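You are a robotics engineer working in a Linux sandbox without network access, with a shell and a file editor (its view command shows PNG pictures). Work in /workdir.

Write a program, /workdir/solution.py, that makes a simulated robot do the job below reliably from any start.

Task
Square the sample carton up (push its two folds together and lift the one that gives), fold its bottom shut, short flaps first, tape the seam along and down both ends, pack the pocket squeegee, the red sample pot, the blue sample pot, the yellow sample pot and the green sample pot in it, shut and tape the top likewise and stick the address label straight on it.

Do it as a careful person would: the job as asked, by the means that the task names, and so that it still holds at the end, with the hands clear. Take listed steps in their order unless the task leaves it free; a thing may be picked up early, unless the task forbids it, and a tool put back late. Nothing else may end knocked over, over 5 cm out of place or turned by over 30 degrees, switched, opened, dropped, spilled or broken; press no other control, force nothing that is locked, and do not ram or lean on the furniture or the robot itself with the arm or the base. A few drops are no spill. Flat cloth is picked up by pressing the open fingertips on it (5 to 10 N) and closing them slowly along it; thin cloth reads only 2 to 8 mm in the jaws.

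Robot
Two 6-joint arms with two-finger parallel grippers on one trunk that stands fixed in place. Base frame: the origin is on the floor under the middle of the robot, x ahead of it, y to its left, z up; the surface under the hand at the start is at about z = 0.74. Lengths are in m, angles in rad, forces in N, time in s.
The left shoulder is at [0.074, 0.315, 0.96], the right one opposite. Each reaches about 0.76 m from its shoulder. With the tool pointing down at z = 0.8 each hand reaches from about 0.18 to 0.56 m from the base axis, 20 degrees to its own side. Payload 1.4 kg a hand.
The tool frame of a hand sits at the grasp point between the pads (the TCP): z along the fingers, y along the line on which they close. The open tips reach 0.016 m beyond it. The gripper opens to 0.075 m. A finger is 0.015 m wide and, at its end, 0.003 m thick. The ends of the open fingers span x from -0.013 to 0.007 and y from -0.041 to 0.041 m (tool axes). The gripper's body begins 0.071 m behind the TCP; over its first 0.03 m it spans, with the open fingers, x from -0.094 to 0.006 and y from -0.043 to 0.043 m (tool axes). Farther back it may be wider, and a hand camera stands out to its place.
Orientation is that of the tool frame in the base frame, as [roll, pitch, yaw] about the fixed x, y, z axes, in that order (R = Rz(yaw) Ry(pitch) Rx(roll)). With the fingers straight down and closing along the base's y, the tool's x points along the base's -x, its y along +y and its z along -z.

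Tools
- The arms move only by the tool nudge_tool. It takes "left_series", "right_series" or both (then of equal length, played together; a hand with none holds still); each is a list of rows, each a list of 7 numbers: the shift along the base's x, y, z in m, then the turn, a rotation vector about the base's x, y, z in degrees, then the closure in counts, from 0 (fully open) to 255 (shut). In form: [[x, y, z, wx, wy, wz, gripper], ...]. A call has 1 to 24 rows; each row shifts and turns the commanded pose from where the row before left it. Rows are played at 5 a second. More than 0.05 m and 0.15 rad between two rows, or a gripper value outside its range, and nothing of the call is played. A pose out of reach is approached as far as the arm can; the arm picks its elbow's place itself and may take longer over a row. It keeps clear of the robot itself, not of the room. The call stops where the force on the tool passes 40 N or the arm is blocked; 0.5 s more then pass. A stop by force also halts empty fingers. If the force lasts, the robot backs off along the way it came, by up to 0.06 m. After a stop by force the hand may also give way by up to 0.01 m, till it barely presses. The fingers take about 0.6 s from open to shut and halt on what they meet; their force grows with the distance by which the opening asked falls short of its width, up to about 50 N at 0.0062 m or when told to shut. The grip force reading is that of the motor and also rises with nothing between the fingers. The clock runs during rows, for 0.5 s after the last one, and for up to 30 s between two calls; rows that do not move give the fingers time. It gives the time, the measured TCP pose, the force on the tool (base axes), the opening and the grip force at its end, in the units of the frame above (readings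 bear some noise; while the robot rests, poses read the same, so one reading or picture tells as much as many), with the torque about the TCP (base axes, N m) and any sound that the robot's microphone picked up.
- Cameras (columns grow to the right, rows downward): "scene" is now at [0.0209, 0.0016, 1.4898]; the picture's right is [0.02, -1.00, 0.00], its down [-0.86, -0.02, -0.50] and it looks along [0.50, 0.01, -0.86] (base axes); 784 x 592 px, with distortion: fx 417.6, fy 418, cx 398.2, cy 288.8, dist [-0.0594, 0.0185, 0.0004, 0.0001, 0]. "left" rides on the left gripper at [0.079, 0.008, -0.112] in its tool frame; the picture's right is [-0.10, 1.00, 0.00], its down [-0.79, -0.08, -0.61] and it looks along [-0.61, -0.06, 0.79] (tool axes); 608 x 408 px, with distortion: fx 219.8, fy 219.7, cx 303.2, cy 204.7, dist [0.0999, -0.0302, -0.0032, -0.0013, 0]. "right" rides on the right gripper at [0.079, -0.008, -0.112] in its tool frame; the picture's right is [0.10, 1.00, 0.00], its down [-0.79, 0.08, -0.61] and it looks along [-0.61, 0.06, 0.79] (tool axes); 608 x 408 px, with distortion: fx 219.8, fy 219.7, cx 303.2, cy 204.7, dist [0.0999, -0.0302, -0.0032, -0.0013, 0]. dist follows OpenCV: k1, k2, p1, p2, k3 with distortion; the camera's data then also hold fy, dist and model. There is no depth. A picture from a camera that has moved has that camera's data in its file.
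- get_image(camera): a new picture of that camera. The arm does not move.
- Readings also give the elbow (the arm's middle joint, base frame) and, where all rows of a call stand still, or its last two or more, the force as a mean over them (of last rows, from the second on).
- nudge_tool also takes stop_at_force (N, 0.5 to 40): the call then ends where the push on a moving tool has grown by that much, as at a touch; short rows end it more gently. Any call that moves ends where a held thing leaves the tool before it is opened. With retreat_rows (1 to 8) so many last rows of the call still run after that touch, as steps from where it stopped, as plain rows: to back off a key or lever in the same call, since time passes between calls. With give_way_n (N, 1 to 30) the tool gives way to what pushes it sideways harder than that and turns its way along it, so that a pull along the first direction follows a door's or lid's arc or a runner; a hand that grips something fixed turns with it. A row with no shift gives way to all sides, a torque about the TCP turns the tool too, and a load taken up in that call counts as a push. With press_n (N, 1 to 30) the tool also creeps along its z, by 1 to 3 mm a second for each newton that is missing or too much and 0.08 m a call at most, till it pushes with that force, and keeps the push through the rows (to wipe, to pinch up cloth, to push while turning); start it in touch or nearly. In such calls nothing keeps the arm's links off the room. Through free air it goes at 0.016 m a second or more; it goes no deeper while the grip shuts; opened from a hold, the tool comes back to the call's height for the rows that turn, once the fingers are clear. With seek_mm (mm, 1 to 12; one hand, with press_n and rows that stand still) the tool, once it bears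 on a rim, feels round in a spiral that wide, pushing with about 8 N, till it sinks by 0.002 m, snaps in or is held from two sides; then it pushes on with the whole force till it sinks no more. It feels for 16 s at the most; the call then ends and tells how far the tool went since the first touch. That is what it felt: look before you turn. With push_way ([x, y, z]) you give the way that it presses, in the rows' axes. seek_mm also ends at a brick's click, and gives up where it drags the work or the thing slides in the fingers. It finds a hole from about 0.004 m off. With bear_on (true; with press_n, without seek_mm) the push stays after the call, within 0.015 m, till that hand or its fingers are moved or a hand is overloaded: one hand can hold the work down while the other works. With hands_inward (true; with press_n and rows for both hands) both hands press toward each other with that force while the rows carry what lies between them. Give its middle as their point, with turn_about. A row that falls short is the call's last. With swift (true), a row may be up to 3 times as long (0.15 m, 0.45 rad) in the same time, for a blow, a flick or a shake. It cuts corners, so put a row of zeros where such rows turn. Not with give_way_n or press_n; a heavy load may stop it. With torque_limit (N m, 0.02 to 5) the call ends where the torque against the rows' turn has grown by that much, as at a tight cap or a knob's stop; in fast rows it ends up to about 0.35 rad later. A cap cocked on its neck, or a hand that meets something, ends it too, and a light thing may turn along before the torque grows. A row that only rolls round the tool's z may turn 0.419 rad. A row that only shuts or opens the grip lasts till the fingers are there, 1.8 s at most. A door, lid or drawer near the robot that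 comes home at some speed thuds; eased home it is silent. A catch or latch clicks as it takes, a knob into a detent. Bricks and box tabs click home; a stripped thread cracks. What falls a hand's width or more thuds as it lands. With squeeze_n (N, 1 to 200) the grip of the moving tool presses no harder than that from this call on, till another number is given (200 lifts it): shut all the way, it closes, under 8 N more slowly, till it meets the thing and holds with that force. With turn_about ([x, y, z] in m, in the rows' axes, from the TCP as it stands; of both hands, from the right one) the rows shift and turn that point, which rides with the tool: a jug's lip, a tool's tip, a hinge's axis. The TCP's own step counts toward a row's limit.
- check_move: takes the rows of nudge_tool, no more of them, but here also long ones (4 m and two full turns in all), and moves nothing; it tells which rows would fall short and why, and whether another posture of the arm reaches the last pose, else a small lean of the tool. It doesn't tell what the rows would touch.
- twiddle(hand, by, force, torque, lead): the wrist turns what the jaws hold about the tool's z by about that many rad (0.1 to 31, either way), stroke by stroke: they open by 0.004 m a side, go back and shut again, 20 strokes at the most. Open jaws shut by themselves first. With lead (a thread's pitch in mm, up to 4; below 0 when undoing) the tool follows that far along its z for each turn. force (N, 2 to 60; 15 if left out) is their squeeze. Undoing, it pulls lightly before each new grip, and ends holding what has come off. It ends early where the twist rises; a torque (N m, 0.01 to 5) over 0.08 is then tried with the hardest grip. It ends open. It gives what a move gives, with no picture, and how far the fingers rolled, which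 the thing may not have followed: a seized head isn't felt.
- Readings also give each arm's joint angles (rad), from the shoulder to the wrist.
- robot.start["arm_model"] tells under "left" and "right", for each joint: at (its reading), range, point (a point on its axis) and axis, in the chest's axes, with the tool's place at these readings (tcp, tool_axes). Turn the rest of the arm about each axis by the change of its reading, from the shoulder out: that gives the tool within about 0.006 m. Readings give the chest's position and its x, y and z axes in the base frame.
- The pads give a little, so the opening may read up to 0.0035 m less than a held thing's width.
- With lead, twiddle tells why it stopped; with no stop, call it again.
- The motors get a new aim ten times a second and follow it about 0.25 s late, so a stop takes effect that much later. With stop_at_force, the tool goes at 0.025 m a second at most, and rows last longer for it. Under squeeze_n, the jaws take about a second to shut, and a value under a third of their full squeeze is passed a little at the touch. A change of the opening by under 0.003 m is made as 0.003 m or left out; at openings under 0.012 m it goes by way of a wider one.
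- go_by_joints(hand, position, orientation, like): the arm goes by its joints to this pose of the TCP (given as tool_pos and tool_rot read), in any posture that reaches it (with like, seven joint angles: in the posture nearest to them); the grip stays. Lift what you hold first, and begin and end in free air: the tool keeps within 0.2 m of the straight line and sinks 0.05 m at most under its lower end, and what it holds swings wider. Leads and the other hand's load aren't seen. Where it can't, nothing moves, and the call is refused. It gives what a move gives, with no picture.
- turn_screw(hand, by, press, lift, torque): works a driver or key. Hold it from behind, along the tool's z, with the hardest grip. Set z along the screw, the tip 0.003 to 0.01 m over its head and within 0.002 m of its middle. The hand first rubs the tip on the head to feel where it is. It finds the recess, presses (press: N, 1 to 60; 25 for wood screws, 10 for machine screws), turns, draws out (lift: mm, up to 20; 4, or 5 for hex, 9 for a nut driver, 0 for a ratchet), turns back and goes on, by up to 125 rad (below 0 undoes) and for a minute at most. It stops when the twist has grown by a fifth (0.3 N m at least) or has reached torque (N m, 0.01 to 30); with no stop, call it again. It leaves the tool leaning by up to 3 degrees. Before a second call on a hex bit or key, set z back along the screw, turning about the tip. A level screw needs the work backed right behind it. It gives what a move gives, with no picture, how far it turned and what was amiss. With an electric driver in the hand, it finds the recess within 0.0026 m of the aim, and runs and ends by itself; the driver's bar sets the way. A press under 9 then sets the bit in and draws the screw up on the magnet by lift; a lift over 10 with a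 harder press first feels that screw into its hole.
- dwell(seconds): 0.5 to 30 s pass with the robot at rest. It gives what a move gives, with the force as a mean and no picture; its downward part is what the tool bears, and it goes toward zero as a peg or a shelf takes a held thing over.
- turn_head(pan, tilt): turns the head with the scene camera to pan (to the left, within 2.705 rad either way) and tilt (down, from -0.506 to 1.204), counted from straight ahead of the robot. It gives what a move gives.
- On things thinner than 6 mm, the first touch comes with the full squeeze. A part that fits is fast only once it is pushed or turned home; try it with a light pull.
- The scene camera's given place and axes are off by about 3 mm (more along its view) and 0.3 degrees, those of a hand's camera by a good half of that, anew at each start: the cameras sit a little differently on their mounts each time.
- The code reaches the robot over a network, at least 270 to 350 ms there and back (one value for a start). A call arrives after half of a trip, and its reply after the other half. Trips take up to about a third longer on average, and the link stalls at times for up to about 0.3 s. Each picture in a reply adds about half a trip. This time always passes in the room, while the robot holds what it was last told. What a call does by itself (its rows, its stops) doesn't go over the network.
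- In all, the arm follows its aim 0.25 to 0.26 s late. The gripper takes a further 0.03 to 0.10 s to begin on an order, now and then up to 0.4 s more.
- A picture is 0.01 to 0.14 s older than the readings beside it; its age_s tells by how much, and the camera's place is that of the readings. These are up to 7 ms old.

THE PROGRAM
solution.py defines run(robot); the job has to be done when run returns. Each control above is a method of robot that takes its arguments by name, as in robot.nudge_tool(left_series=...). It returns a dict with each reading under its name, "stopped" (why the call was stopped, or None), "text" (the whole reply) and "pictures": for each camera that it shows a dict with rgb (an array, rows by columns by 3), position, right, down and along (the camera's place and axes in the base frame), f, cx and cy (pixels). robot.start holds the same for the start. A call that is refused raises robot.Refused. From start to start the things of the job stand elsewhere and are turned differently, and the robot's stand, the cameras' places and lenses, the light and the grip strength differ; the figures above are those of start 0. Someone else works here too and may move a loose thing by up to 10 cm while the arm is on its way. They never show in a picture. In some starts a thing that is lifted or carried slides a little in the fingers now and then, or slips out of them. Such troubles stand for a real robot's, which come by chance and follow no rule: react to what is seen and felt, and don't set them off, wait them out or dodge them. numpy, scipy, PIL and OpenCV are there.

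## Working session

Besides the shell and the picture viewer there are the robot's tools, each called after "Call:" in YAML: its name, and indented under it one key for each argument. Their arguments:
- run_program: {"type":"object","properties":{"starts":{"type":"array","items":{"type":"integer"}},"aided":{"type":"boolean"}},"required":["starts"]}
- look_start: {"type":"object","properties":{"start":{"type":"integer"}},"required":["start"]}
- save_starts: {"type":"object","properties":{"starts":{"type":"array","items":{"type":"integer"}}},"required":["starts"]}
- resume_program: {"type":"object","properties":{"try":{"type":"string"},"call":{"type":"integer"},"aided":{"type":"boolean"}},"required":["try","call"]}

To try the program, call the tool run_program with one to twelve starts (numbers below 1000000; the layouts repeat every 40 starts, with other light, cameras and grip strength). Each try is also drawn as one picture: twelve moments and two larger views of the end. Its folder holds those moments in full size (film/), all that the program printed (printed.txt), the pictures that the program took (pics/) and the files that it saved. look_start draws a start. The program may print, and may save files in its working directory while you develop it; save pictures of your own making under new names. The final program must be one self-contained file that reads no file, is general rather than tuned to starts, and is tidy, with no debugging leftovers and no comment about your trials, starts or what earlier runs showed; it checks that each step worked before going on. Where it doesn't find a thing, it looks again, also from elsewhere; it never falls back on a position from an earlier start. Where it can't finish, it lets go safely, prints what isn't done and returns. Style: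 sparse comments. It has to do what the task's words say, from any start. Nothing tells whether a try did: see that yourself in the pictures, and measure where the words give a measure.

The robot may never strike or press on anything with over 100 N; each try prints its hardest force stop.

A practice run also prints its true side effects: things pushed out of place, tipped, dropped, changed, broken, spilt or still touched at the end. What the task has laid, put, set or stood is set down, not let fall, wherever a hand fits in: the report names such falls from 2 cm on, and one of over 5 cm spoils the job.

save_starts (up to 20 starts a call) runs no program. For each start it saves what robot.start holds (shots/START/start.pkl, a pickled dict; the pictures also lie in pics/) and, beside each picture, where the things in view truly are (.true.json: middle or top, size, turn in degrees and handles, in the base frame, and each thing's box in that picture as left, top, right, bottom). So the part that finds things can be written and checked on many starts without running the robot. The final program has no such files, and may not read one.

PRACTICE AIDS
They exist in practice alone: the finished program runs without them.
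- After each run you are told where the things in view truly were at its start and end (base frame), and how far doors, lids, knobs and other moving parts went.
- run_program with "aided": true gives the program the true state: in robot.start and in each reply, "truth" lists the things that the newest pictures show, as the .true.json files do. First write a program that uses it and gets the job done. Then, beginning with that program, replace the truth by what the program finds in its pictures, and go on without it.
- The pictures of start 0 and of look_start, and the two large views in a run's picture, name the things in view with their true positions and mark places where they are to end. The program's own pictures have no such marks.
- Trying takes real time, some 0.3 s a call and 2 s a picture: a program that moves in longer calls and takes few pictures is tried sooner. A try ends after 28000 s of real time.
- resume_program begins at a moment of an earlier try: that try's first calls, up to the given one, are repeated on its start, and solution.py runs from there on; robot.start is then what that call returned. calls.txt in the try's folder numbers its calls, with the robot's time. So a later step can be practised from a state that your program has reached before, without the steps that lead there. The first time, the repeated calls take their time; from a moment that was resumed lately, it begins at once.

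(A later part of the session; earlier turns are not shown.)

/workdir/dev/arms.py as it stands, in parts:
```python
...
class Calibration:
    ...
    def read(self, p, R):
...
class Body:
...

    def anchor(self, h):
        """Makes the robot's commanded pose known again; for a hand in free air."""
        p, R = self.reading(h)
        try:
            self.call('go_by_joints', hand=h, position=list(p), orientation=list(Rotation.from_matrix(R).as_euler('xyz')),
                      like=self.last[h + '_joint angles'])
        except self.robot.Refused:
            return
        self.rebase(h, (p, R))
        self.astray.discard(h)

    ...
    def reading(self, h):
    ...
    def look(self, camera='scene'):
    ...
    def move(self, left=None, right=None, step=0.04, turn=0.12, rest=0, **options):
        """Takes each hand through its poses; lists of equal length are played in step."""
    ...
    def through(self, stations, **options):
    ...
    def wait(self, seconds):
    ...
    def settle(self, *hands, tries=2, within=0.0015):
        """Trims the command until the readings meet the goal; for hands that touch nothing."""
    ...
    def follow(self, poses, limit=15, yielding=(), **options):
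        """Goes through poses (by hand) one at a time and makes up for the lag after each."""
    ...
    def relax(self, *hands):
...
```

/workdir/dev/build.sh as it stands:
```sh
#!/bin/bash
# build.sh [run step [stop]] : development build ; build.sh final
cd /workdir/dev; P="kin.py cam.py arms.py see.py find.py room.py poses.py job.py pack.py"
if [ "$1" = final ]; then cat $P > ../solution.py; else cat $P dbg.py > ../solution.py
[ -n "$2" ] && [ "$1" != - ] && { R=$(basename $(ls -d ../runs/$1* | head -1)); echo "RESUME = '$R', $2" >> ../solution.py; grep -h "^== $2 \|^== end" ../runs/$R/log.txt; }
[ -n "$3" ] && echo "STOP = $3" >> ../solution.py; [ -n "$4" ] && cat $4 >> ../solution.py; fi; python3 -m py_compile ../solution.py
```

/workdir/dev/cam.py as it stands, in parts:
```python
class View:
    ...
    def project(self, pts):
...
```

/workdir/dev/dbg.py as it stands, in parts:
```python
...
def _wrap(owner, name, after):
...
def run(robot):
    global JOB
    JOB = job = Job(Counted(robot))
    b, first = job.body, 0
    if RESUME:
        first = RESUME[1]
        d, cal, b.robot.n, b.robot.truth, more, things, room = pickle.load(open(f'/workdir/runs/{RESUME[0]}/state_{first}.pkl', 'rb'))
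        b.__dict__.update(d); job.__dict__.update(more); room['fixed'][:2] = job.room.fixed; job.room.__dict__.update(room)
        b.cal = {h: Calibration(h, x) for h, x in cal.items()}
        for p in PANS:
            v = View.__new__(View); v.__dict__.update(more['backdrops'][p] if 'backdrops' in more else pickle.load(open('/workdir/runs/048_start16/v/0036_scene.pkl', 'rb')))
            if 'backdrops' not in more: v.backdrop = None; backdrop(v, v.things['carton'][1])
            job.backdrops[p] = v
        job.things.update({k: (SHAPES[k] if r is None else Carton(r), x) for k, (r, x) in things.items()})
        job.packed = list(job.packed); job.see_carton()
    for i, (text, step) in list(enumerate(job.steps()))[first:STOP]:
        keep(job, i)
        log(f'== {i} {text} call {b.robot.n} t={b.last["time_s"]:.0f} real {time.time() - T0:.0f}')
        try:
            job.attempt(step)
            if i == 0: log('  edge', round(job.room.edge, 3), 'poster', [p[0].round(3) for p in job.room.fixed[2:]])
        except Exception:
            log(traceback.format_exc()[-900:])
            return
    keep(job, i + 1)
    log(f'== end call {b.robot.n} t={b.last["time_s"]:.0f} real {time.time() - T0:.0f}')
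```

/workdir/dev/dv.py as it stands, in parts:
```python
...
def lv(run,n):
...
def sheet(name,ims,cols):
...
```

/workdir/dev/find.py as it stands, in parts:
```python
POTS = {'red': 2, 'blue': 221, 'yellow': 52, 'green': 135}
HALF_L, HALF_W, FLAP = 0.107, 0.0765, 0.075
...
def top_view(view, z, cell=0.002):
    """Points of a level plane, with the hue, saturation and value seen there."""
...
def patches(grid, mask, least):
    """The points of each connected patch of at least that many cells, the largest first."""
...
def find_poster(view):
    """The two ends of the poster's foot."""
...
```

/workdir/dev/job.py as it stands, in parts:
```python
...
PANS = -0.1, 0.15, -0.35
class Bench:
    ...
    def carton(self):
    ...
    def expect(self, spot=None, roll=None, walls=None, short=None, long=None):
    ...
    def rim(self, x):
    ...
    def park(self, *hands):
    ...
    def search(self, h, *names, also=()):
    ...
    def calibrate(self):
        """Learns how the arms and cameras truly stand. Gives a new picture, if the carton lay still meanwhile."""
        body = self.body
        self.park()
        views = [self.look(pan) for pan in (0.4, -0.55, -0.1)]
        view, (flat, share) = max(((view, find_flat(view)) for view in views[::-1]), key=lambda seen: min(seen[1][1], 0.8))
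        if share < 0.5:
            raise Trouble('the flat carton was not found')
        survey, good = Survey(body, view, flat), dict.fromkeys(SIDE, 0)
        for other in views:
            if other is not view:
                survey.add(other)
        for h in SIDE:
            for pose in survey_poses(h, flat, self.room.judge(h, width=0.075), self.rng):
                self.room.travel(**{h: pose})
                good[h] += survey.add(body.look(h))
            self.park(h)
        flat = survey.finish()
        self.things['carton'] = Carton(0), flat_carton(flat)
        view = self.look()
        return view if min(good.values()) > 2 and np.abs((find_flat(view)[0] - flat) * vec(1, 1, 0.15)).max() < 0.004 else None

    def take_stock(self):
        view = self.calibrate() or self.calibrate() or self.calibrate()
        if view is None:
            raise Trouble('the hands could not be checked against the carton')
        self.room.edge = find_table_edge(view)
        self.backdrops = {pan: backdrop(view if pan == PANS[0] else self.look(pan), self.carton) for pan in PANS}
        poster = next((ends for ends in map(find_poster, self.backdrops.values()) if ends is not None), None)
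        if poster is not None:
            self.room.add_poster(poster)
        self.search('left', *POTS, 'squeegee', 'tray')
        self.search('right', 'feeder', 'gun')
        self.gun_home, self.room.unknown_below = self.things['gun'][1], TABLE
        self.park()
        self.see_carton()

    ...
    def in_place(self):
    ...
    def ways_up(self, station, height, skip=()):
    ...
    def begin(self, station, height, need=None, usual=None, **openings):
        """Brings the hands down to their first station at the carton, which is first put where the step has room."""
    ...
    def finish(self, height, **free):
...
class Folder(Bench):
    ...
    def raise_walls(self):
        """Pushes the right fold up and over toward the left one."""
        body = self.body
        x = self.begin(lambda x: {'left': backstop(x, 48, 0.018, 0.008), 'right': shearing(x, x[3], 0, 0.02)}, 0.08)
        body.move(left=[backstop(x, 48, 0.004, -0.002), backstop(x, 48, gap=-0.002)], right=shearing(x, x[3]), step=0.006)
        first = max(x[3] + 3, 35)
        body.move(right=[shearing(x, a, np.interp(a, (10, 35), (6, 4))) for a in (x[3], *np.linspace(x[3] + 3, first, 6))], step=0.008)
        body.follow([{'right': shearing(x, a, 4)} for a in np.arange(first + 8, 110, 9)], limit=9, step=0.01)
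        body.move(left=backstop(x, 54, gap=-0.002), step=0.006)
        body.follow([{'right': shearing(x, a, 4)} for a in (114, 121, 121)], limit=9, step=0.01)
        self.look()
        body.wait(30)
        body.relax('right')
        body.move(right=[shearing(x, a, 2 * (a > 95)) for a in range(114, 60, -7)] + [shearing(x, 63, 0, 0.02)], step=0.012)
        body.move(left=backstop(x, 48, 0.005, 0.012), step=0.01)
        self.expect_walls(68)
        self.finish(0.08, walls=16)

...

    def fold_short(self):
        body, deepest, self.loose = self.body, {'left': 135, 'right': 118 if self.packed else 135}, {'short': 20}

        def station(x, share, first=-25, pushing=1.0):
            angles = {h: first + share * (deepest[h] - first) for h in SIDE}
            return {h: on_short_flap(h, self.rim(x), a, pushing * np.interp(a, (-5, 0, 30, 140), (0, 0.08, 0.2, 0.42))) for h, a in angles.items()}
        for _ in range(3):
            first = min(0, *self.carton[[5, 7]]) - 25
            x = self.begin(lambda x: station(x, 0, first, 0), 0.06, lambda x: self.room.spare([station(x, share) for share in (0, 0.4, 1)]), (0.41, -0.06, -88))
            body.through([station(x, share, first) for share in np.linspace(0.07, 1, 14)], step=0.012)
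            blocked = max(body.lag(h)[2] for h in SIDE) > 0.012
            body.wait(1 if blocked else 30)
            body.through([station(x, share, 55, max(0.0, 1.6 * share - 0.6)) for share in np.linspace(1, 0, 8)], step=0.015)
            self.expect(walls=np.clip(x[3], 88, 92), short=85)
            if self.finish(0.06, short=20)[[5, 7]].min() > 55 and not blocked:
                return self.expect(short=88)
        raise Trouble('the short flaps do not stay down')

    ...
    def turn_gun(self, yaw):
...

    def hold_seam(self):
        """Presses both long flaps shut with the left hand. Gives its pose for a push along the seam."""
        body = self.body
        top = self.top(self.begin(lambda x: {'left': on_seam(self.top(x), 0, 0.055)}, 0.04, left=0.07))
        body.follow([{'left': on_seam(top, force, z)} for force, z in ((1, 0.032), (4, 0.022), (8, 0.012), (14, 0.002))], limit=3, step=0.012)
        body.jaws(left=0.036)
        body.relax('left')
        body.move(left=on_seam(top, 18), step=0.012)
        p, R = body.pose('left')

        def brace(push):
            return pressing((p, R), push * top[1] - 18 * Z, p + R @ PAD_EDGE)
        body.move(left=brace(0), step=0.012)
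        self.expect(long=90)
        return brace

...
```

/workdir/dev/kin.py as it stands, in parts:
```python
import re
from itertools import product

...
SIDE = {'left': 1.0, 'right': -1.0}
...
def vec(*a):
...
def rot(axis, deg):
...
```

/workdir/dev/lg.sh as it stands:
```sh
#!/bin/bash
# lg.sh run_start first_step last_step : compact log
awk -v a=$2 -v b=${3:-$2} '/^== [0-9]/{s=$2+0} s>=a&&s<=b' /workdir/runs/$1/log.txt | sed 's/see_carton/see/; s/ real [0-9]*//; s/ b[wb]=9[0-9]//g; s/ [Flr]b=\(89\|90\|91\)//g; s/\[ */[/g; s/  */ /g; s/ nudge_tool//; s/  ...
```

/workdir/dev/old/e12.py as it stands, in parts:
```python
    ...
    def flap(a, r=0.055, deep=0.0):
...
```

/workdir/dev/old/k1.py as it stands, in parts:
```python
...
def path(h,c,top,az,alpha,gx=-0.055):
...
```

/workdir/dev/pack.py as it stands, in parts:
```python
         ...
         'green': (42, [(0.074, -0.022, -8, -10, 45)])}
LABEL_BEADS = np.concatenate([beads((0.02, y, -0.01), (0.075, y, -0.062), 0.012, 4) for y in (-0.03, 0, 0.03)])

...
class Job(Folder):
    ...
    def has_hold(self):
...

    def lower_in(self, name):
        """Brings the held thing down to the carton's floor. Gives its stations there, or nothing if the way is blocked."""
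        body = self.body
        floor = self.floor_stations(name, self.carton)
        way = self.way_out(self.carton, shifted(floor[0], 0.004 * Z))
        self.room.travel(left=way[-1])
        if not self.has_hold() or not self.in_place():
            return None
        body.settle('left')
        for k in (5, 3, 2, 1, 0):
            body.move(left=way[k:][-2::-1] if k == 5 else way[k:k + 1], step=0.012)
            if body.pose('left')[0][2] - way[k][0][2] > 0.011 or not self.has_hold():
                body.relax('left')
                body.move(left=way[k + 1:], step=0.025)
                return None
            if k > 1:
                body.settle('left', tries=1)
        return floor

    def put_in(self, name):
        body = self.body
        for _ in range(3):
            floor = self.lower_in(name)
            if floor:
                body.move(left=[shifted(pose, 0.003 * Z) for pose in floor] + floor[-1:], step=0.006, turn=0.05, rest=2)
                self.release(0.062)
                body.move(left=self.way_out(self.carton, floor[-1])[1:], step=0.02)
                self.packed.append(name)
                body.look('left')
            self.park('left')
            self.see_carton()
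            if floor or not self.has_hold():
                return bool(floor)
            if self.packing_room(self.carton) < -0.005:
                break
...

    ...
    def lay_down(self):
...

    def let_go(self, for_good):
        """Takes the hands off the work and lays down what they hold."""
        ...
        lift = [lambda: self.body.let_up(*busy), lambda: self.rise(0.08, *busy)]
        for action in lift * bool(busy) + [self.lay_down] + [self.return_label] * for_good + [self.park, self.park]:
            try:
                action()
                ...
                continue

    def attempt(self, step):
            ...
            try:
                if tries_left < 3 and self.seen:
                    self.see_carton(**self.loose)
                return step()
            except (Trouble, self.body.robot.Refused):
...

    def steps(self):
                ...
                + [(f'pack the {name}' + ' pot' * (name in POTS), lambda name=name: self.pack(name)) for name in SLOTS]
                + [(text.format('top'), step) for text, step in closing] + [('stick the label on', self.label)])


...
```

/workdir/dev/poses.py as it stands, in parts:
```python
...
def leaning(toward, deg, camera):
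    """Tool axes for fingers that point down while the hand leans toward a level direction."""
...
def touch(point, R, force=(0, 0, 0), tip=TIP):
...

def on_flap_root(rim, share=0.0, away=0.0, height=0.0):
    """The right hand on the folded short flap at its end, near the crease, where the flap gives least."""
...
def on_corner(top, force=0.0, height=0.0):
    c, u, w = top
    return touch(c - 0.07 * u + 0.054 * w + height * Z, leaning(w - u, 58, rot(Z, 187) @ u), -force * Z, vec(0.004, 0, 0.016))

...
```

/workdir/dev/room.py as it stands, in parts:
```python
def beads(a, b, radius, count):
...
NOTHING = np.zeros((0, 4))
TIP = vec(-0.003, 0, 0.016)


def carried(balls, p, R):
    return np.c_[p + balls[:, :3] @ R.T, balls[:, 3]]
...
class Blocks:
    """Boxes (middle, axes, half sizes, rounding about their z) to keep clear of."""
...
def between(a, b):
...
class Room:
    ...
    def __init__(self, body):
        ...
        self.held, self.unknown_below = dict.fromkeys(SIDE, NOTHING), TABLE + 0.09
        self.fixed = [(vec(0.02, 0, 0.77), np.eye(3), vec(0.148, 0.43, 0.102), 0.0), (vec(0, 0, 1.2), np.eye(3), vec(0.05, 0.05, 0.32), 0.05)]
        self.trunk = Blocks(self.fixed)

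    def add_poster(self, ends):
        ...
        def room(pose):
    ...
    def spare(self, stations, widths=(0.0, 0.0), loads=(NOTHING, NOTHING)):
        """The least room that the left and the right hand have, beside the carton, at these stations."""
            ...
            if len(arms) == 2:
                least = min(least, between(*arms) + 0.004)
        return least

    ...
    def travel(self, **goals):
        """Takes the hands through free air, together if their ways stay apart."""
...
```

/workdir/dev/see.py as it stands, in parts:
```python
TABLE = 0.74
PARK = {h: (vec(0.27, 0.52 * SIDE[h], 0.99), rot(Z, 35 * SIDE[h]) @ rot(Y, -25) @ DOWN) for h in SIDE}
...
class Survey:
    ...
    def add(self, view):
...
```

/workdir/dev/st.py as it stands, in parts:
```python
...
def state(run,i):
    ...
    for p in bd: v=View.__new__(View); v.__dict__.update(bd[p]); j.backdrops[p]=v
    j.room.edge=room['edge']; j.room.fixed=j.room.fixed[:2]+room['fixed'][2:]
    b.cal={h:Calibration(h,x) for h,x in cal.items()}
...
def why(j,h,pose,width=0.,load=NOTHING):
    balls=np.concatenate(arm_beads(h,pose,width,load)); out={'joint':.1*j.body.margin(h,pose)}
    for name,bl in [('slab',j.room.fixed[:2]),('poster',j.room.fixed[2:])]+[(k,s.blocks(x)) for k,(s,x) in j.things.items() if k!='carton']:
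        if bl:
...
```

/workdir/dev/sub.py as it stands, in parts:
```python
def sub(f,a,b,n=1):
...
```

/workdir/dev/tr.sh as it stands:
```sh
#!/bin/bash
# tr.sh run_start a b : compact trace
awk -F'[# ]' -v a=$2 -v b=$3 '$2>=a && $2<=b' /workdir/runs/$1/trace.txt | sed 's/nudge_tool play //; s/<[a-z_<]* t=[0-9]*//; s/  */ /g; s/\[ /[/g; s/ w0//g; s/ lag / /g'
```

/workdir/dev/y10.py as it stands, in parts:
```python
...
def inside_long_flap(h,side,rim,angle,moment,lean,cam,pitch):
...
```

```bash
cd /workdir/dev && grep -n "def find_poster" -A32 find.py; cat > y11.py <<'E'
from st import *
ims=[]
for s in (72,68):
    j=state(f'076_start{s}',1)
    v=j.backdrops[PANS[0]]; im=v.rgb[...,::-1].copy()
    for p in PANS:
        e=find_poster(j.backdrops[p]); print(s,p,None if e is None else e.round(3).tolist())
        if e is not None:
            px=v.project(np.c_[e,[TABLE]*2]).astype(int); cv2.line(im,tuple(px[0]),tuple(px[1]),(0,255,0),1)
    ims.append(im[20:360,130:660])
sheet('b',ims,2)
E
./r y11.py
```

```text
323:def find_poster(view):
324-    """The two ends of the poster's foot."""
325-    grid, hue, sat, val = top_view(view, TABLE + 0.004)
326-    pale = cv2.morphologyEx(((sat < 0.2) & (val > 0.27)).astype(np.uint8), cv2.MORPH_CLOSE, np.ones((5, 5)))
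327-    found = patches(grid, pale * (grid[..., 0] > 0.45) * (abs(grid[..., 1] + 0.13) < 0.37), 4000)
328-    if not found:
329-        return None
330-    foot = np.array([found[0][found[0][:, 1] == y].min(0) for y in np.unique(found[0][:, 1])])
331-    lines = [np.polyfit(foot[[i, i + 30], 1], foot[[i, i + 30], 0], 1) for i in range(len(foot) - 30)]
332-    on = max((abs(np.polyval(l, foot[:, 1]) - foot[:, 0]) < 0.004 for l in lines if abs(l[0]) < 0.6), key=np.sum, default=np.zeros(1))
333-    if on.sum() < 90:
334-        return None
335-    ends = foot[on, 1][[0, -1]]
336-    return np.c_[np.polyval(np.polyfit(foot[on, 1], foot[on, 0], 1), ends), ends]
337-
338-
339-def find_table_edge(view):
340-    """The least x at which the table is seen to be."""
341-    grid, hue, sat, val = top_view(view, TABLE)
342-    wood = (near_hue(hue, 30, 14) & (sat > 0.22))[:, abs(grid[0, :, 1]) < 0.35]
343-    share = wood.sum(1) / np.maximum((val > 0)[:, abs(grid[0, :, 1]) < 0.35].sum(1), 60)
344-    return grid[np.argmax(np.convolve(share > 0.55, np.ones(12), 'valid') == 12), 0, 0]
345-
346-
347-def taped_share(view, a, b, across):
348-    """How much of a line on the carton differs in colour from the card beside it, without being a dark gap."""
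349-    colours = np.log(cv2.GaussianBlur(view.rgb.astype(np.float32), (0, 0), 0.8) + 10)
350-    strip, card = (view.sample(np.linspace(a, b, 10)[:, None] + np.outer(offsets, across), colours).mean(1) for offsets in ((-0.012, 0, 0.012), (-0.045, 0.045)))
351-    d = strip - card
352-    return np.mean((np.linalg.norm(d, axis=1) > 0.07) & ((d.mean(1) > -0.12) | (d[:, 0] - d[:, 2] > 0.2)))
353-
354-
355-def paper_share(view, middle, along, across):
72 -0.1 [[0.476, -0.228], [0.556, 0.178]]
72 0.15 [[0.476, -0.23], [0.556, 0.178]]
72 -0.35 [[0.476, -0.228], [0.556, 0.18]]
68 -0.1 None
68 0.15 None
68 -0.35 None
```

View /workdir/pics/b.png

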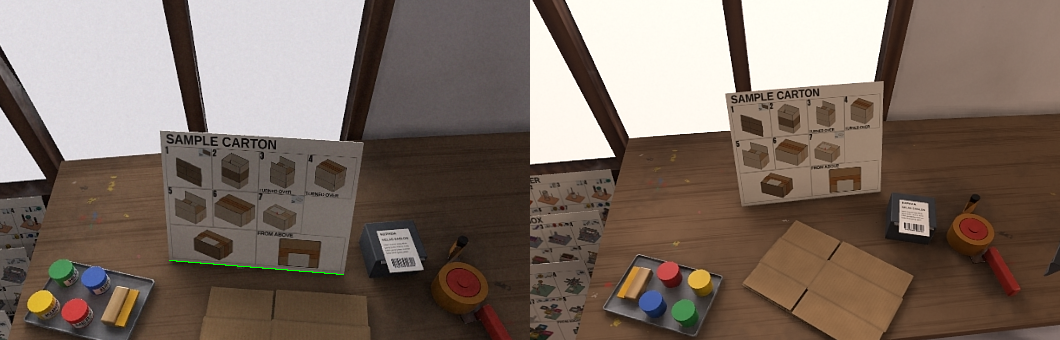

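```bash
cd /workdir/dev && grep -n "def top_view" -A26 find.py; cd ../runs; grep -H "edge .* poster" 0[67]*/log.txt | sed 's/.*start//; s/.log.txt: *edge//; s/poster .array(//; s/  */ /g; s/, 0.87.*//' | awk '{k=$1%40; if(!(k in S)||$3!="poster")S[k]=$0} END{for(k=0;k<40;k++) printf "%d: %s | ", k, S[k]}'; ls -d */v | wc -l
```

```text
213:def top_view(view, z, cell=0.002):
214-    """Points of a level plane, with the hue, saturation and value seen there."""
215-    grid = np.stack(np.meshgrid(np.arange(0.1, 0.9, cell), np.arange(-0.85, 0.7, cell), [z], indexing='ij'), -1)[:, :, 0]
216-    slopes(view, 1.3)
217-    colour = view.sample(grid, cv2.GaussianBlur(view.rgb, (0, 0), 0.8) * view.free[..., None] / 255)
218-    colour *= ((grid - view.p) @ view.R[:, 2] > 0.45 * np.linalg.norm(grid - view.p, axis=-1))[..., None]
219-    return (grid, *cv2.split(cv2.cvtColor(colour, cv2.COLOR_RGB2HSV)))
220-
221-
222-def patches(grid, mask, least):
223-    """The points of each connected patch of at least that many cells, the largest first."""
224-    count, label, stats, _ = cv2.connectedComponentsWithStats(cv2.morphologyEx(mask.astype(np.uint8), cv2.MORPH_OPEN, np.ones((3, 3))))
225-    return [grid[label == i][:, :2] for i in np.argsort(-stats[:, 4]) if i and stats[i, 4] >= least]
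226-
227-
228-def near_hue(hue, middle, within):
229-    return abs((hue - middle + 180) % 360 - 180) < within
230-
231-
232-def heading(d):
233-    return np.degrees(np.arctan2(d[1], d[0]))
234-
235-
236-def long_way(points):
237-    return np.linalg.eigh(np.cov(points.T))[1][:, 1]
238-
239-
0: 40 0.214 [ 0.647, -0.114 | 1: 1 0.216 [ 0.631, -0.001 | 2: 2 0.214 [ 0.619, -0.028 | 3: 43 0.282 poster [] | 4: 44 0.214 [ 0.634, -0.158 | 5: 5 0.28 [ 0.765, -0.085 | 6: 46 0.28 poster [] | 7: 47 0.234 [0.745, 0.05  | 8: 8 0.314 [ 0.855, -0.153 | 9: 49 0.282 [ 0.751, -0.047 | 10: 50 0.28 poster [] | 11: 51 0.236 [ 0.684, -0.075 | 12: 12 0.214 [ 0.655, -0.031 | 13: 53 0.212 [ 0.608, -0.136 | 14: 54 0.28 [ 0.783, -0.247 | 15: 55 0.212 poster [] | 16: 16 0.212 [ 0.645, -0.123 | 17: 57 0.282 [ 0.793, -0.006 | 18: 58 0.282 [ 0.773, -0.125 | 19: 59 0.214 [ 0.597, -0.036 | 20: 60 0.282 [ 0.783, -0.003 | 21: 61 0.234 [ 0.738, -0.201 | 22: 62 0.314 [0.814, 0.003 | 23: 63 0.214 [ 0.629, -0.12  | 24: 64 0.214 [ 0.629, -0.067 | 25: 25 0.212 [ 0.688, -0.106 | 26: 66 0.28 [ 0.761, -0.129 | 27: 67 0.234 [ 0.704, -0.041 | 28: 68 0.28 poster [] | 29: 69 0.232 [ 0.739, -0.146 | 30: 70 0.214 [ 0.703, -0.029 | 31: 71 0.214 [ 0.705, -0.051 | 32: 72 0.214 [ 0.57 , -0.036 | 33: 33 0.214 [0.623, 0.015 | 34: 74 0.284 [ 0.73 , -0.021 | 35: 75 0.234 [ 0.734, -0.004 | 36: 76 0.214 [ 0.675, -0.175 | 37:  | 38:  | 39:  | 115
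```

```bash
cd /workdir/dev && cat > y12.py <<'E'
from dv import *
def foot_of(grid,mask):
    pale = cv2.morphologyEx(mask.astype(np.uint8), cv2.MORPH_CLOSE, np.ones((5, 5)))
    found = patches(grid, pale * (grid[..., 0] > 0.45) * (abs(grid[..., 1] + 0.13) < 0.4), 4000)
    if not found:
        return None
    foot = np.array([found[0][found[0][:, 1] == y].min(0) for y in np.unique(found[0][:, 1])])
    lines = [np.polyfit(foot[[i, i + 30], 1], foot[[i, i + 30], 0], 1) for i in range(len(foot) - 30)]
    on = max((abs(np.polyval(l, foot[:, 1]) - foot[:, 0]) < 0.004 for l in lines if abs(l[0]) < 0.6), key=np.sum, default=np.zeros(1))
    if on.sum() < 40:
        return None
    ends = foot[on, 1][[0, -1]]
    return np.c_[np.polyval(np.polyfit(foot[on, 1], foot[on, 0], 1), ends), ends],on.sum()
seen=set()
for d in sorted(glob.glob('/workdir/runs/0[67]*_start*'))[::-1]:
    run=os.path.basename(d); s=int(run.split('start')[1])
    if s in seen or not os.path.exists(d+'/v/0007_scene.pkl'): continue
    seen.add(s); v=lv(run,7); grid,hue,sat,val=top_view(v,TABLE+.004)
    m=(grid[...,0]>.35)&(grid[...,0]<.7)&(val>0)&(abs(grid[...,1]+.1)<.5)
    res=[foot_of(grid,(sat<t)&(val>vv)) for t,vv in ((.2,.27),(.14,.27),(.26,.27),(.32,.27),(.38,.27),(.2,.18))]
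    if res[0] is None or res[0][1]<170: print(s,'sat %.2f'%np.percentile(sat[m],70),' '.join('-' if r is None else '%d@%.0f,%.0f'%(r[1],*r[0].mean(0)*1000) for r in res))
print(len(seen))
E
./r y12.py
```

```text
68 sat 0.51 - - - 207@745,-120 210@743,-119 42@581,-385
66 sat 0.50 160@706,-131 - 161@702,-128 163@702,-126 163@702,-126 165@706,-136
55 sat 0.45 - - 204@637,-137 207@635,-138 210@636,-141 43@483,-464
50 sat 0.48 44@637,-387 44@639,-387 192@734,-67 204@730,-67 208@728,-67 44@636,-387
46 sat 0.48 - - 201@681,-76 205@679,-76 206@678,-76 44@578,-415
54 sat 0.49 - - 208@734,-173 210@732,-173 212@732,-173 -
43 sat 0.49 - - 210@664,-51 212@662,-51 213@662,-50 -
12 sat 0.47 138@599,-105 43@476,-440 208@595,-101 210@593,-101 210@592,-101 138@599,-105
16 sat 0.36 161@584,-128 160@584,-129 161@584,-128 161@584,-128 273@450,-14 190@581,-157
40
```

```bash
cd /workdir/dev && cat sub.py && cat > ed5.py <<'E'
from sub import sub
sub('find.py','''def find_poster(view):
    """The two ends of the poster's foot."""
    grid, hue, sat, val = top_view(view, TABLE + 0.004)
    pale = cv2.morphologyEx(((sat < 0.2)''','''def find_poster(view, tint):
    """The two ends of the poster's foot, if the light tints its paper no more than that."""
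    grid, hue, sat, val = top_view(view, TABLE + 0.004)
    pale = cv2.morphologyEx(((sat < tint)''')
sub('find.py','    if on.sum() < 90:','    if not 90 < on.sum() < 230:')
sub('job.py','''        poster = next((ends for ends in map(find_poster, self.backdrops.values()) if ends is not None), None)
        if poster is not None:
            self.room.add_poster(poster)
''','''        feet = [ends for ends in starmap(find_poster, product(self.backdrops.values(), (0.2, 0.26, 0.32))) if ends is not None]
        if feet:
            self.room.add_poster(max(feet, key=lambda ends: min(ends[1, 1] - ends[0, 1], 0.38)))
''')
sub('kin.py','import product','import product, starmap')
sub('room.py','''        self.fixed = [(vec(0.02, 0, 0.77), np.eye(3), vec(0.148, 0.43, 0.102), 0.0), (vec(0, 0, 1.2), np.eye(3), vec(0.05, 0.05, 0.32), 0.05)]
        self.trunk = Blocks(self.fixed)
''','''        self.fixed, self.trunk = list(TRUNK), Blocks(TRUNK)
''')
sub('room.py','''TIP = vec(-0.003, 0, 0.016)
''','''TIP = vec(-0.003, 0, 0.016)
TRUNK = [(vec(0.02, 0, 0.77), np.eye(3), vec(0.148, 0.43, 0.102), 0.0), (vec(0, 0, 1.2), np.eye(3), vec(0.05, 0.05, 0.32), 0.05),
         *((vec(0.06, y, 0.92), np.eye(3), vec(0.068, 0.068, 0.07), 0.068) for y in (-0.3, 0.3))]
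''')
sub('room.py','''                least = min(least, between(*arms) + 0.004)
''','''                gap = between(*arms)
                least = min(least, gap + 0.004, 2.5 * gap - 0.008)
''')
sub('arms.py','''    def anchor(self, h):
        """Makes the robot's commanded pose known again; for a hand in free air."""
        p, R = self.reading(h)
''','''    def anchor(self, h, pose=None):
        """Makes the robot's commanded pose known again, here or at that pose; for a hand in free air."""
        p, R = self.cal[h].read(*pose) if pose else self.reading(h)
''')
sub('poses.py','''leaning(w - u, 58, rot(Z, 187) @ u)''','''leaning(rot(Z, 144) @ u, 61, rot(Z, 193) @ u)''')
sub('poses.py','''def on_flap_root(''','''def inside_long_flap(h, rim, angle, moment=0.0):
    """The left hand inside the far flap, or the right one inside the near flap."""
    c, u, w = rim
    n, a = SIDE[h] * w, np.radians(angle)
    out = n * np.cos(a) + Z * np.sin(a)
    point = c + 0.004 * Z + HALF_W * n + 0.056 * (Z * np.cos(a) - n * np.sin(a)) - 0.005 * out
    return touch(point, rot(u, 10) @ leaning(-SIDE[h] * u, 42, -SIDE[h] * u - 0.27 * w), moment / 0.056 * out)


def on_flap_root(''')
sub('job.py','''    def fold_short(self):
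        body, deepest, self.loose = self.body, {'left': 135, 'right': 118 if self.packed else 135}, {'short': 20}

''','''    def splay_long(self):
        """Bends the long flaps out a little, as the short ones do not pass a flap that leans in."""
        body = self.body

        def station(x, angle, moment=0.0):
            return {h: inside_long_flap(h, self.rim(x), angle, moment) for h in SIDE}
        x = self.begin(lambda x: station(x, 26), 0.05, lambda x: self.room.spare([station(x, a) for a in (26, -20)]), (0.41, -0.06, -88))
        body.move(**station(x, 2), step=0.008)
        body.follow([station(x, *bend) for bend in ((-3, 0.15), (-9, 0.3), (-15, 0.36), (-19, 0.38), (-19, 0.38))], limit=3, step=0.008)
        body.wait(4)
        body.relax(*SIDE)
        body.through([station(x, -8), station(x, 8)], step=0.01)
        self.expect(long=-5)
        self.finish(0.05)

    def fold_short(self):
        body, deepest, self.loose = self.body, {'left': 135, 'right': 118 if self.packed else 135}, {'short': 20}

''')
sub('job.py','''        for _ in range(3):
            first = min(0, *self.carton[[5, 7]]) - 25
''','''        for _ in range(3):
            if self.packed or self.flap_blocked:
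                self.splay_long()
            first, self.flap_blocked = min(0, *self.carton[[5, 7]]) - 25, True
''')
sub('job.py','''> 55 and not blocked:
                return self.expect(short=88)''','''> 55 and not blocked:
                self.flap_blocked = False
                return self.expect(short=88)''')
sub('pack.py','''        for action in lift * bool(busy) + [self.lay_down] + [self.return_label] * for_good + [self.park, self.park]:''',
'''        for action in lift * bool(busy) + [self.lay_down] + [self.return_label] * for_good + [self.withdraw, self.lay_down, self.park]:''')
sub('pack.py','''    def let_go(self, for_good):''','''    def withdraw(self):
        """Parks the hands; if one cannot get there, the robot is left to find the way."""
        for last_resort, h in product((False, True), SIDE):
            try:
                self.park(h)
            except Halted:
                if last_resort:
                    self.body.anchor(h, PARK[h])

    def let_go(self, for_good):''')
sub('pack.py','''                if tries_left < 3 and self.seen:
                    self.see_carton''','''                if tries_left < 3 and self.seen:
                    self.lay_down()
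                    self.see_carton''')
sub('pack.py','''        self.room.travel(left=way[-1])
        if not self.has_hold() or not self.in_place():
            return None
        body.settle('left')
''','''        self.carry_over(name, way[-1])
        if not self.has_hold() or not self.in_place():
            return None
        body.settle('left')
''')
sub('pack.py','''    def lower_in(self, name):''','''    def carry_over(self, name, pose):
        """Brings a thing over the carton. The squeegee is held by one end, so it needs room to hang down."""
        if name in POTS:
            return self.room.travel(left=pose)
        held = self.room.held['left']
        self.room.held['left'] = np.r_[held, HANGING_BEADS]
        try:
            way = self.ways_up({'left': pose}, 0.055)['left']
            self.room.travel(left=way[-1])
        finally:
            self.room.held['left'] = held
        self.body.move(left=way[-2::-1], step=0.02)

    def lower_in(self, name):''')
sub('pack.py','''LABEL_BEADS =''','''HANGING_BEADS = beads((0, -0.012, 0.07), (0, 0.012, 0.07), 0.018, 2)
LABEL_BEADS =''')
sub('pack.py','''                body.look('left')
''','')
sub('job.py','''        self.look()
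        body.wait(30)''','''        body.wait(30)''')
sub('dbg.py',"room['fixed'][:2] = job.room.fixed","room['fixed'] = job.room.fixed + [f for f in room['fixed'] if f[0][0] > .3]")
sub('dbg.py',"job.room.fixed[2:]","job.room.fixed[4:]")
sub('st.py',"j.room.fixed[:2]+room['fixed'][2:]","j.room.fixed+[f for f in room['fixed'] if f[0][0]>.3]")
sub('st.py',"('slab',j.room.fixed[:2]),('poster',j.room.fixed[2:])","('slab',j.room.fixed[:2]),('base',j.room.fixed[2:4]),('poster',j.room.fixed[4:])")
E
python3 ed5.py; set -f; for s in 71 75; do grep -B3 -A3 "TROUBLE" ../runs/076_start$s/log.txt | cut -c1-200; done; grep "gun" ../runs/076_start75/log.txt | cut -c1-120
```

```text
def sub(f,a,b,n=1):
    s=open(f).read(); assert s.count(a)>=1,(f,a); open(f,'w').write(s.replace(a,b) if n==0 else s.replace(a,b,n))
  grip yellow [10.  0. 42.] room 13
  #636 hover yellow [350 368 0.0] err [-1 -0 -0.0] 1.0
  #638 nudge_tool ['stopped in row 3 (left hand): the held thing left the tool; the commanded pose is now the measured one']
  ** #638 TROUBLE an arm was stopped play<move<rise<pick<pack<attempt
  #644 see_carton [382 -26 -77.1 89.1 0 -25 0 -26] 0.75  | T lt=-23 rt=-23
  arranged [382 -26 -77.1] need 11 stand 59 clamp 27
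  search yellow [349 348 0.0] err [2 -1 -0.0]
  grip green [10.  0. 42.] room 17
  #662 hover green [354 368 0.0] err [-1 4 -0.0] 0.91
  #664 nudge_tool ['stopped in row 3 (left hand): the held thing left the tool; the commanded pose is now the measured one']
  ** #664 TROUBLE an arm was stopped play<move<rise<pick<pack<attempt
  #670 see_carton [387 -6 -75.9 89.3 0 -24 0 -27] 0.80  | T lt=-24 rt=-21
  arranged [387 -6 -75.9] need 12 stand 40 clamp 27
  search green [347 373 0.0] err [-3 2 -0.0]
  search feeder [532 -329 -84.4] err [-2 4 -0.4]; gun [456 -477 -2.5] err [-1 4 1.5]
  #326 hover gun [459 -480 -3.5] err [-6 3 0.5] 1.01
  #343 hover gun [474 -494 28.5] err [-2 2 0.5] 1.03
  #811 hover gun [467 -494 27.4] err [-1 4 0.4] 1.0
```

```bash
cd /workdir/dev && cat > ed6.py <<'E'
from sub import sub
sub('job.py','''    def hold_seam(self):''','''    def straighten_gun(self):
        self.search('right', 'gun')
        if abs(self.things['gun'][1][2] - self.gun_home[2]) > 20:
            self.turn_gun(self.gun_home[2])
        self.park()

    def hold_seam(self):''')
sub('pack.py',"""[('stick the label on', self.label)])""","""[('stick the label on', self.label), ('lay the tape gun as it lay', self.straighten_gun)])""")
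E
python3 ed6.py; ./r p1.py 0 13 19 33 ; cat > e2.py <<'E'
_wrap(Body, 'wait', lambda r, b, s: s == 4 and JOB.look())
E
./build.sh 076_start67 13 15 e2.py
```

```text
 0 e212 p584 |sq 337,-102,-95:8 |tp 430,-130,-53:14 |pk 380,-25,-76:13 |tp 394,-156,-59:14 |lb 410,-60,-90:40 8 (28, 9) 3s
13 e212 p530 |sq 340,-150,-96:7 |tp 391,-164,-59:13 |pk 380,-25,-76:13 |tp 377,-149,-64:11 |lb 410,-90,-90:12 8 (36, 9) 5s
19 e214 p584 |sq 388,-118,-104:12 |tp 430,-130,-53:14 |pk 335,-55,-76:17 |tp 394,-131,-60:12 |lb 410,-60,-90:31 8 (28, 9) 3s
33 e216 p551 |sq 322,-20,-91:10 |tp 404,-76,-52:3 |pk 380,-25,-76:12 |tp 418,-71,-53:-5 |lb 365,-40,-90:16 7 (28, 22) 8s
== 13 fold the short top flaps call 653 t=1456 real 1772
```

Call:
resume_program:
  try: "076_start67"
  call: 653
  aided: true

```text
start 67: the program ran to its end; ended at 1830 s after 143 calls; force stops 0; side effects: none; picture: runs/077_start67/film.png
truly, at the start (base frame, m): pocket squeegee middle [0.46, 0.378, 0.755], turned -115.0 degrees; sample carton inside top [0.372, 0.087, 0.818], turned -111.0 degrees; red sample pot middle [0.55, 0.379, 0.765], turned -130.0 degrees; blue sample pot middle [0.51, 0.303, 0.765], turned -121.0 degrees; yellow sample pot middle [0.625, 0.34, 0.765], turned -112.0 degrees; green sample pot middle [0.585, 0.264, 0.765], turned -103.0 degrees; address label middle [0.534, -0.291, 0.815], turned -86.0 degrees; sample carton back bottom flap middle [0.276, -0.036, 0.751], turned to 0.0 degrees (shut 90.0, open 0.0); sample carton back wall middle [0.359, -0.068, 0.751], turned to 178.0 degrees (shut 90.0, open 0.0); sample carton front bottom flap middle [0.331, 0.103, 0.742], turned to 0.0 degrees (shut 90.0, open 0.0); sample carton left bottom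 flap middle [0.345, 0.13, 0.748], turned to 0.0 degrees (shut 90.0, open 0.0); sample carton left wall middle [0.424, 0.099, 0.748], turned to 2.0 degrees (shut 90.0, open 0.0); sample carton back top flap middle [0.442, -0.101, 0.751], turned to 0.0 degrees (shut 90.0, open 0.0); sample carton front top flap middle [0.496, 0.039, 0.742], turned to 0.0 degrees (shut 90.0, open 0.0); sample carton left top flap middle [0.504, 0.069, 0.748], turned to 0.0 degrees (shut 90.0, open 0.0); goods tray middle [0.53, 0.341, 0.746], turned -118.0 degrees
truly, at the end (base frame, m): sample carton middle [0.579, 0.395, 0.804], turned -47.0 degrees; pocket squeegee middle [0.47, 0.362, 0.77], turned 169.0 degrees; sample carton inside top [0.523, 0.342, 0.76], turned -47.0 degrees; red sample pot middle [0.54, 0.342, 0.778], turned -96.0 degrees; blue sample pot middle [0.495, 0.303, 0.778], turned 180.0 degrees; yellow sample pot middle [0.577, 0.298, 0.78], turned -147.0 degrees; green sample pot middle [0.542, 0.252, 0.78], turned -150.0 degrees; address label middle [0.534, -0.291, 0.815], turned -86.0 degrees; sample carton left wall middle [0.451, 0.419, 0.804], turned to 88.5 degrees (shut 90.0, open 0.0); sample carton left top flap middle [0.478, 0.392, 0.851], turned to 90.3 degrees (shut 90.0, open 0.0); red tape gun middle [0.442, -0.477, 0.769], turned 25.0 degrees; sample carton back top flap middle [0.491, 0.308, 0.879], turned to 51.3 degrees (shut 90.0, open 0.0); sample carton left bottom flap middle [0.478, 0.392, 0.757], turned to 89.7 degrees (shut 90.0, open 0.0); sample carton front top flap middle [0.557, 0.374, 0.878], turned to 52.2 degrees (shut 90.0, open 0.0); sample carton back wall middle [0.469, 0.287, 0.804], turned to 91.5 degrees (shut 90.0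, open 0.0); sample carton back bottom flap middle [0.497, 0.313, 0.754], turned to 90.0 degrees (shut 90.0, open 0.0)
truly, parts that move: sample carton back bottom flap turns from 90 (shut) to 0 (open) degrees: 0 at the start, 0 to 90.4 on the way, 90 at the end; sample carton back wall turns from 90 (shut) to 0 (open) degrees: 178 at the start, 45 to 178 on the way, 91.5 at the end; sample carton front bottom flap turns from 90 (shut) to 0 (open) degrees: 0 at the start, -0.4 to 90.4 on the way, 90 at the end; sample carton left bottom flap turns from 90 (shut) to 0 (open) degrees: 0 at the start, 0 to 150.1 on the way, 89.7 at the end; sample carton left wall turns from 90 (shut) to 0 (open) degrees: 2 at the start, 2 to 135 on the way, 88.5 at the end; sample carton back top flap turns from 90 (shut) to 0 (open) degrees: 0 at the start, -22.7 to 88.4 on the way, 51.3 at the end; sample carton front top flap turns from 90 (shut) to 0 (open) degrees: 0 at the start, -16.8 to 90.4 on the way, 52.2 at the end; sample carton left top flap turns from 90 (shut) to 0 (open) degrees: 0 at the start, -50.3 to 150.6 on the way, 90.3 at the end
```

```bash
cd /workdir/dev; set -f; W=150 ./lg.sh 077_start67 13 15; ./tr.sh 077_start67 650 720 | grep -v "park\|rise\|begin\|descend\|turn_head" | head -24 | cut -c1-140
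```

```text
== 13 fold the short top flaps call 654 t=1456
 #667 see [409 -60 -89.8 89.4 0 -19 0 -27] 0.75 | T rt=-20 rw=88
 arranged [409 -60 -89.8] need 23 stand 40 clamp 37
 #681 look [408 -62 792] -178.5 bt=-23 Ft=-17 lt=-26 rt=-20 rw=88
 #685 see [407 -61 -89.4 89.4 -5 -19 -5 -27] 0.80 | T rt=-20 rw=88
 arranged [407 -61 -89.4] need 54 stand 39 clamp 38
 #698 see [407 -58 -89.9 89.4 -5 82 -5 91] 0.72 | T rt=78
== 14 fold the long top flaps call 698 t=1582
 #712 see [419 -61 -56.2 89.4 -12 88 0 88] 0.76 | T bt=-10
 arranged [419 -61 -56.2] need 4 stand 45 clamp 12
 #743 see [416 -61 -55.3 89.4 -11 88 51 88] 0.82 | T bt=-10
 arranged [416 -61 -55.3] need 6 stand 44 clamp 12
 #773 ['heard: thud']
 #774 see [282 -22 -89.4 89.4 -15 88 47 88] 0.45 NOT FOUND | T [524 341 804] -135.5 bt=51 Ft=52 lt=90 lw=88
 #776 see [301 -22 -90.2 89.4 -29 88 -9 88] 0.28 NOT FOUND | T [524 341 804] -135.5 bt=51 Ft=52 lt=90 lw=88
 #778 see [281 -25 -89.9 89.4 -15 88 46 88] 0.44 NOT FOUND | T [524 341 804] -135.5 bt=51 Ft=52 lt=90 lw=88
 ** #778 TROUBLE the carton is not as it should be see<finish<fold_long<attempt
 #780 see [281 -26 -89.6 89.4 -15 88 46 88] 0.46 NOT FOUND | T [524 341 804] -135.5 bt=51 Ft=52 lt=90 lw=88
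 #782 see [282 -20 -90.0 89.4 -15 88 34 88] 0.43 NOT FOUND | T [524 341 804] -135.5 bt=51 Ft=52 lt=90 lw=88
 #784 see [287 -20 -89.7 89.4 52 88 38 88] 0.35 NOT FOUND | T [524 341 804] -135.5 bt=51 Ft=52 lt=90 lw=88
 ** #784 TROUBLE the carton is not as it should be see<attempt
 #786 see [281 -25 -89.5 89.4 -15 88 45 88] 0.45 NOT FOUND | T [524 341 804] -135.5 bt=51 Ft=52 lt=90 lw=88
 #788 see [282 -17 -89.9 89.4 -15 88 47 88] 0.45 NOT FOUND | T [524 341 804] -135.5 bt=51 Ft=52 lt=90 lw=88
 #790 see [281 -30 -90.0 89.4 -15 88 58 88] 0.46 NOT FOUND | T [524 341 804] -135.5 bt=51 Ft=52 lt=90 lw=88
 ** #790 TROUBLE the carton is not as it should be see<attempt
 #792 see [282 -21 -90.1 89.4 -15 88 47 88] 0.44 NOT FOUND | T [524 341 804] -135.5 bt=51 Ft=52 lt=90 lw=88
 #794 see [281 -18 -89.6 89.4 -14 88 71 88] 0.46 NOT FOUND | T [524 341 804] -135.5 bt=51 Ft=52 lt=90 lw=88
 #796 see [281 -30 -90.3 89.4 -15 88 47 88] 0.43 NOT FOUND | T [524 341 804] -135.5 bt=51 Ft=52 lt=90 lw=88
 ** #796 TROUBLE the carton is not as it should be see<attempt
Traceback (most recent call last):
 File "solution.py", line 2690, in run
 job.attempt(step)
 ~~~~~~~~~~~^^^^^^
 File "solution.py", line 2486, in attempt
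 self.see(**self.loose)
 ~~~~~~~~~~~~~~~^^^^^^^^^^^^^^
 File "solution.py", line 1544, in see
 raise Trouble('the carton is not as it should be')
<run_path>.Trouble: the carton is not as it should be

#660 take | l [291 102 805] [-3 2 0] 1d F [-5 10 0] | r [366 -123 798] [-3 0 -4] 0d F [4 -10 0] 
#661 convey | l [315 95 820] [-1 3 -3] 1d F [-9 10 0] | r [371 -135 811] [-5 1 -9] 1d F [5 -8 -4] 
#662 convey | l [358 78 821] [-3 2 -2] 1d F [-4 10 -1] | r [385 -157 810] [-6 0 -9] 2d F [3 -11 -2] 
#663 convey | l [404 59 821] [-2 1 -2] 1d F [-5 11 -1] | r [399 -177 811] [-7 1 -8] 2d F [6 -11 -5] 
#664 put | l [403 82 797] [-2 2 -8] 2d F [2 -1 0] | r [406 -197 799] [0 3 -2] 0d F [-1 1 0] 
#674 splay_long | l [467 -48 905] [-10 -1 -5] 2d F [-7 4 -2] | r [341 -73 910] [4 0 1] 1d F [4 1 1] 
#675 splay_long | l [481 -48 906] [0 -1 -4] 1d F [-6 2 0] | r [332 -73 910] [-1 1 0] 1d F [5 0 2] 
#676 splay_long | l [492 -47 907] [5 0 -3] 1d F [-7 1 -1] | r [320 -73 908] [-6 0 -2] 1d F [6 0 2] 
#677 splay_long | l [495 -47 908] [2 0 -1] 1d F [-3 -1 0] | r [313 -73 905] [-8 0 -4] 2d F [6 1 4] 
#678 splay_long | l [496 -47 906] [0 1 -2] 0d F [-9 2 0] | r [311 -74 905] [-6 -1 -3] 1d F [3 0 0] 
#679 splay_long | l [497 -46 907] [0 1 -1] 0d F [2 -6 1] | r [311 -74 905] [-5 0 -3] 1d F [3 -1 1] 
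#680 dwell wait splay_long | l [497 -46 907] [0 1 -1] 0d F [-4 0 0] | r [311 -74 905] [-5 0 -3] 1d F [4 0 1] 
#682 splay_long | l [470 -45 904] [0 3 -4] 1d F [4 -1 0] | r [339 -74 910] [-4 -1 2] 0d F [-1 0 0] 
#692 fold_short | l [368 20 899] [-3 2 71] 15d F [-3 5 2] | r [376 -150 904] [3 -19 69] 12d F [3 -4 2] 
#693 fold_short | l [366 31 815] [-5 12 -13] 2d F [-2 -5 3] | r [373 -135 826] [1 -5 -9] 1d F [0 3 3] 
#694 dwell wait fold_short | l [366 31 815] [-5 12 -13] 2d F [-1 -5 4] | r [373 -135 826] [1 -5 -9] 1d F [-1 3 3] 
#695 fold_short | l [370 6 886] [-1 0 -4] 1d F [2 -1 0] | r [372 -129 886] [-1 0 -4] 0d F [0 1 -1] 
#705 take | l [398 60 803] [-3 1 -1] 1d F [0 12 1] | r [399 -176 802] [1 0 0] 1d F [-4 -9 2] 
#706 convey | l [387 56 818] [0 -2 -4] 1d F [6 7 -4] | r [410 -177 812] [-6 -2 -7] 2d F [-1 -9 -3] 
#707 convey | l [364 47 820] [2 -3 -2] 1d F [-4 8 -1] | r [443 -173 813] [-6 -4 -7] 2d F [0 -7 -3] 
#708 convey | l [344 30 823] [4 -4 1] 1d F [-4 6 -3] | r [478 -161 811] [-2 -6 -8] 2d F [1 -7 -3] 
#709 put | l [327 52 798] [0 0 -5] 1d F [1 -1 -1] | r [495 -174 801] [2 -2 -1] 2d F [-6 1 1] 
#719 fold_far | l [535 -37 894] [-1 0 -5] 0d F [0 0 -1] | r [443 -162 855] [-1 0 4] 0d F [-2 0 4] 
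#720 fold_far | l [535 -37 894] [-1 0 -5] 0d F [0 0 -1] | r [442 -163 846] [-2 0 -2] 1d F [-1 1 8] 
```

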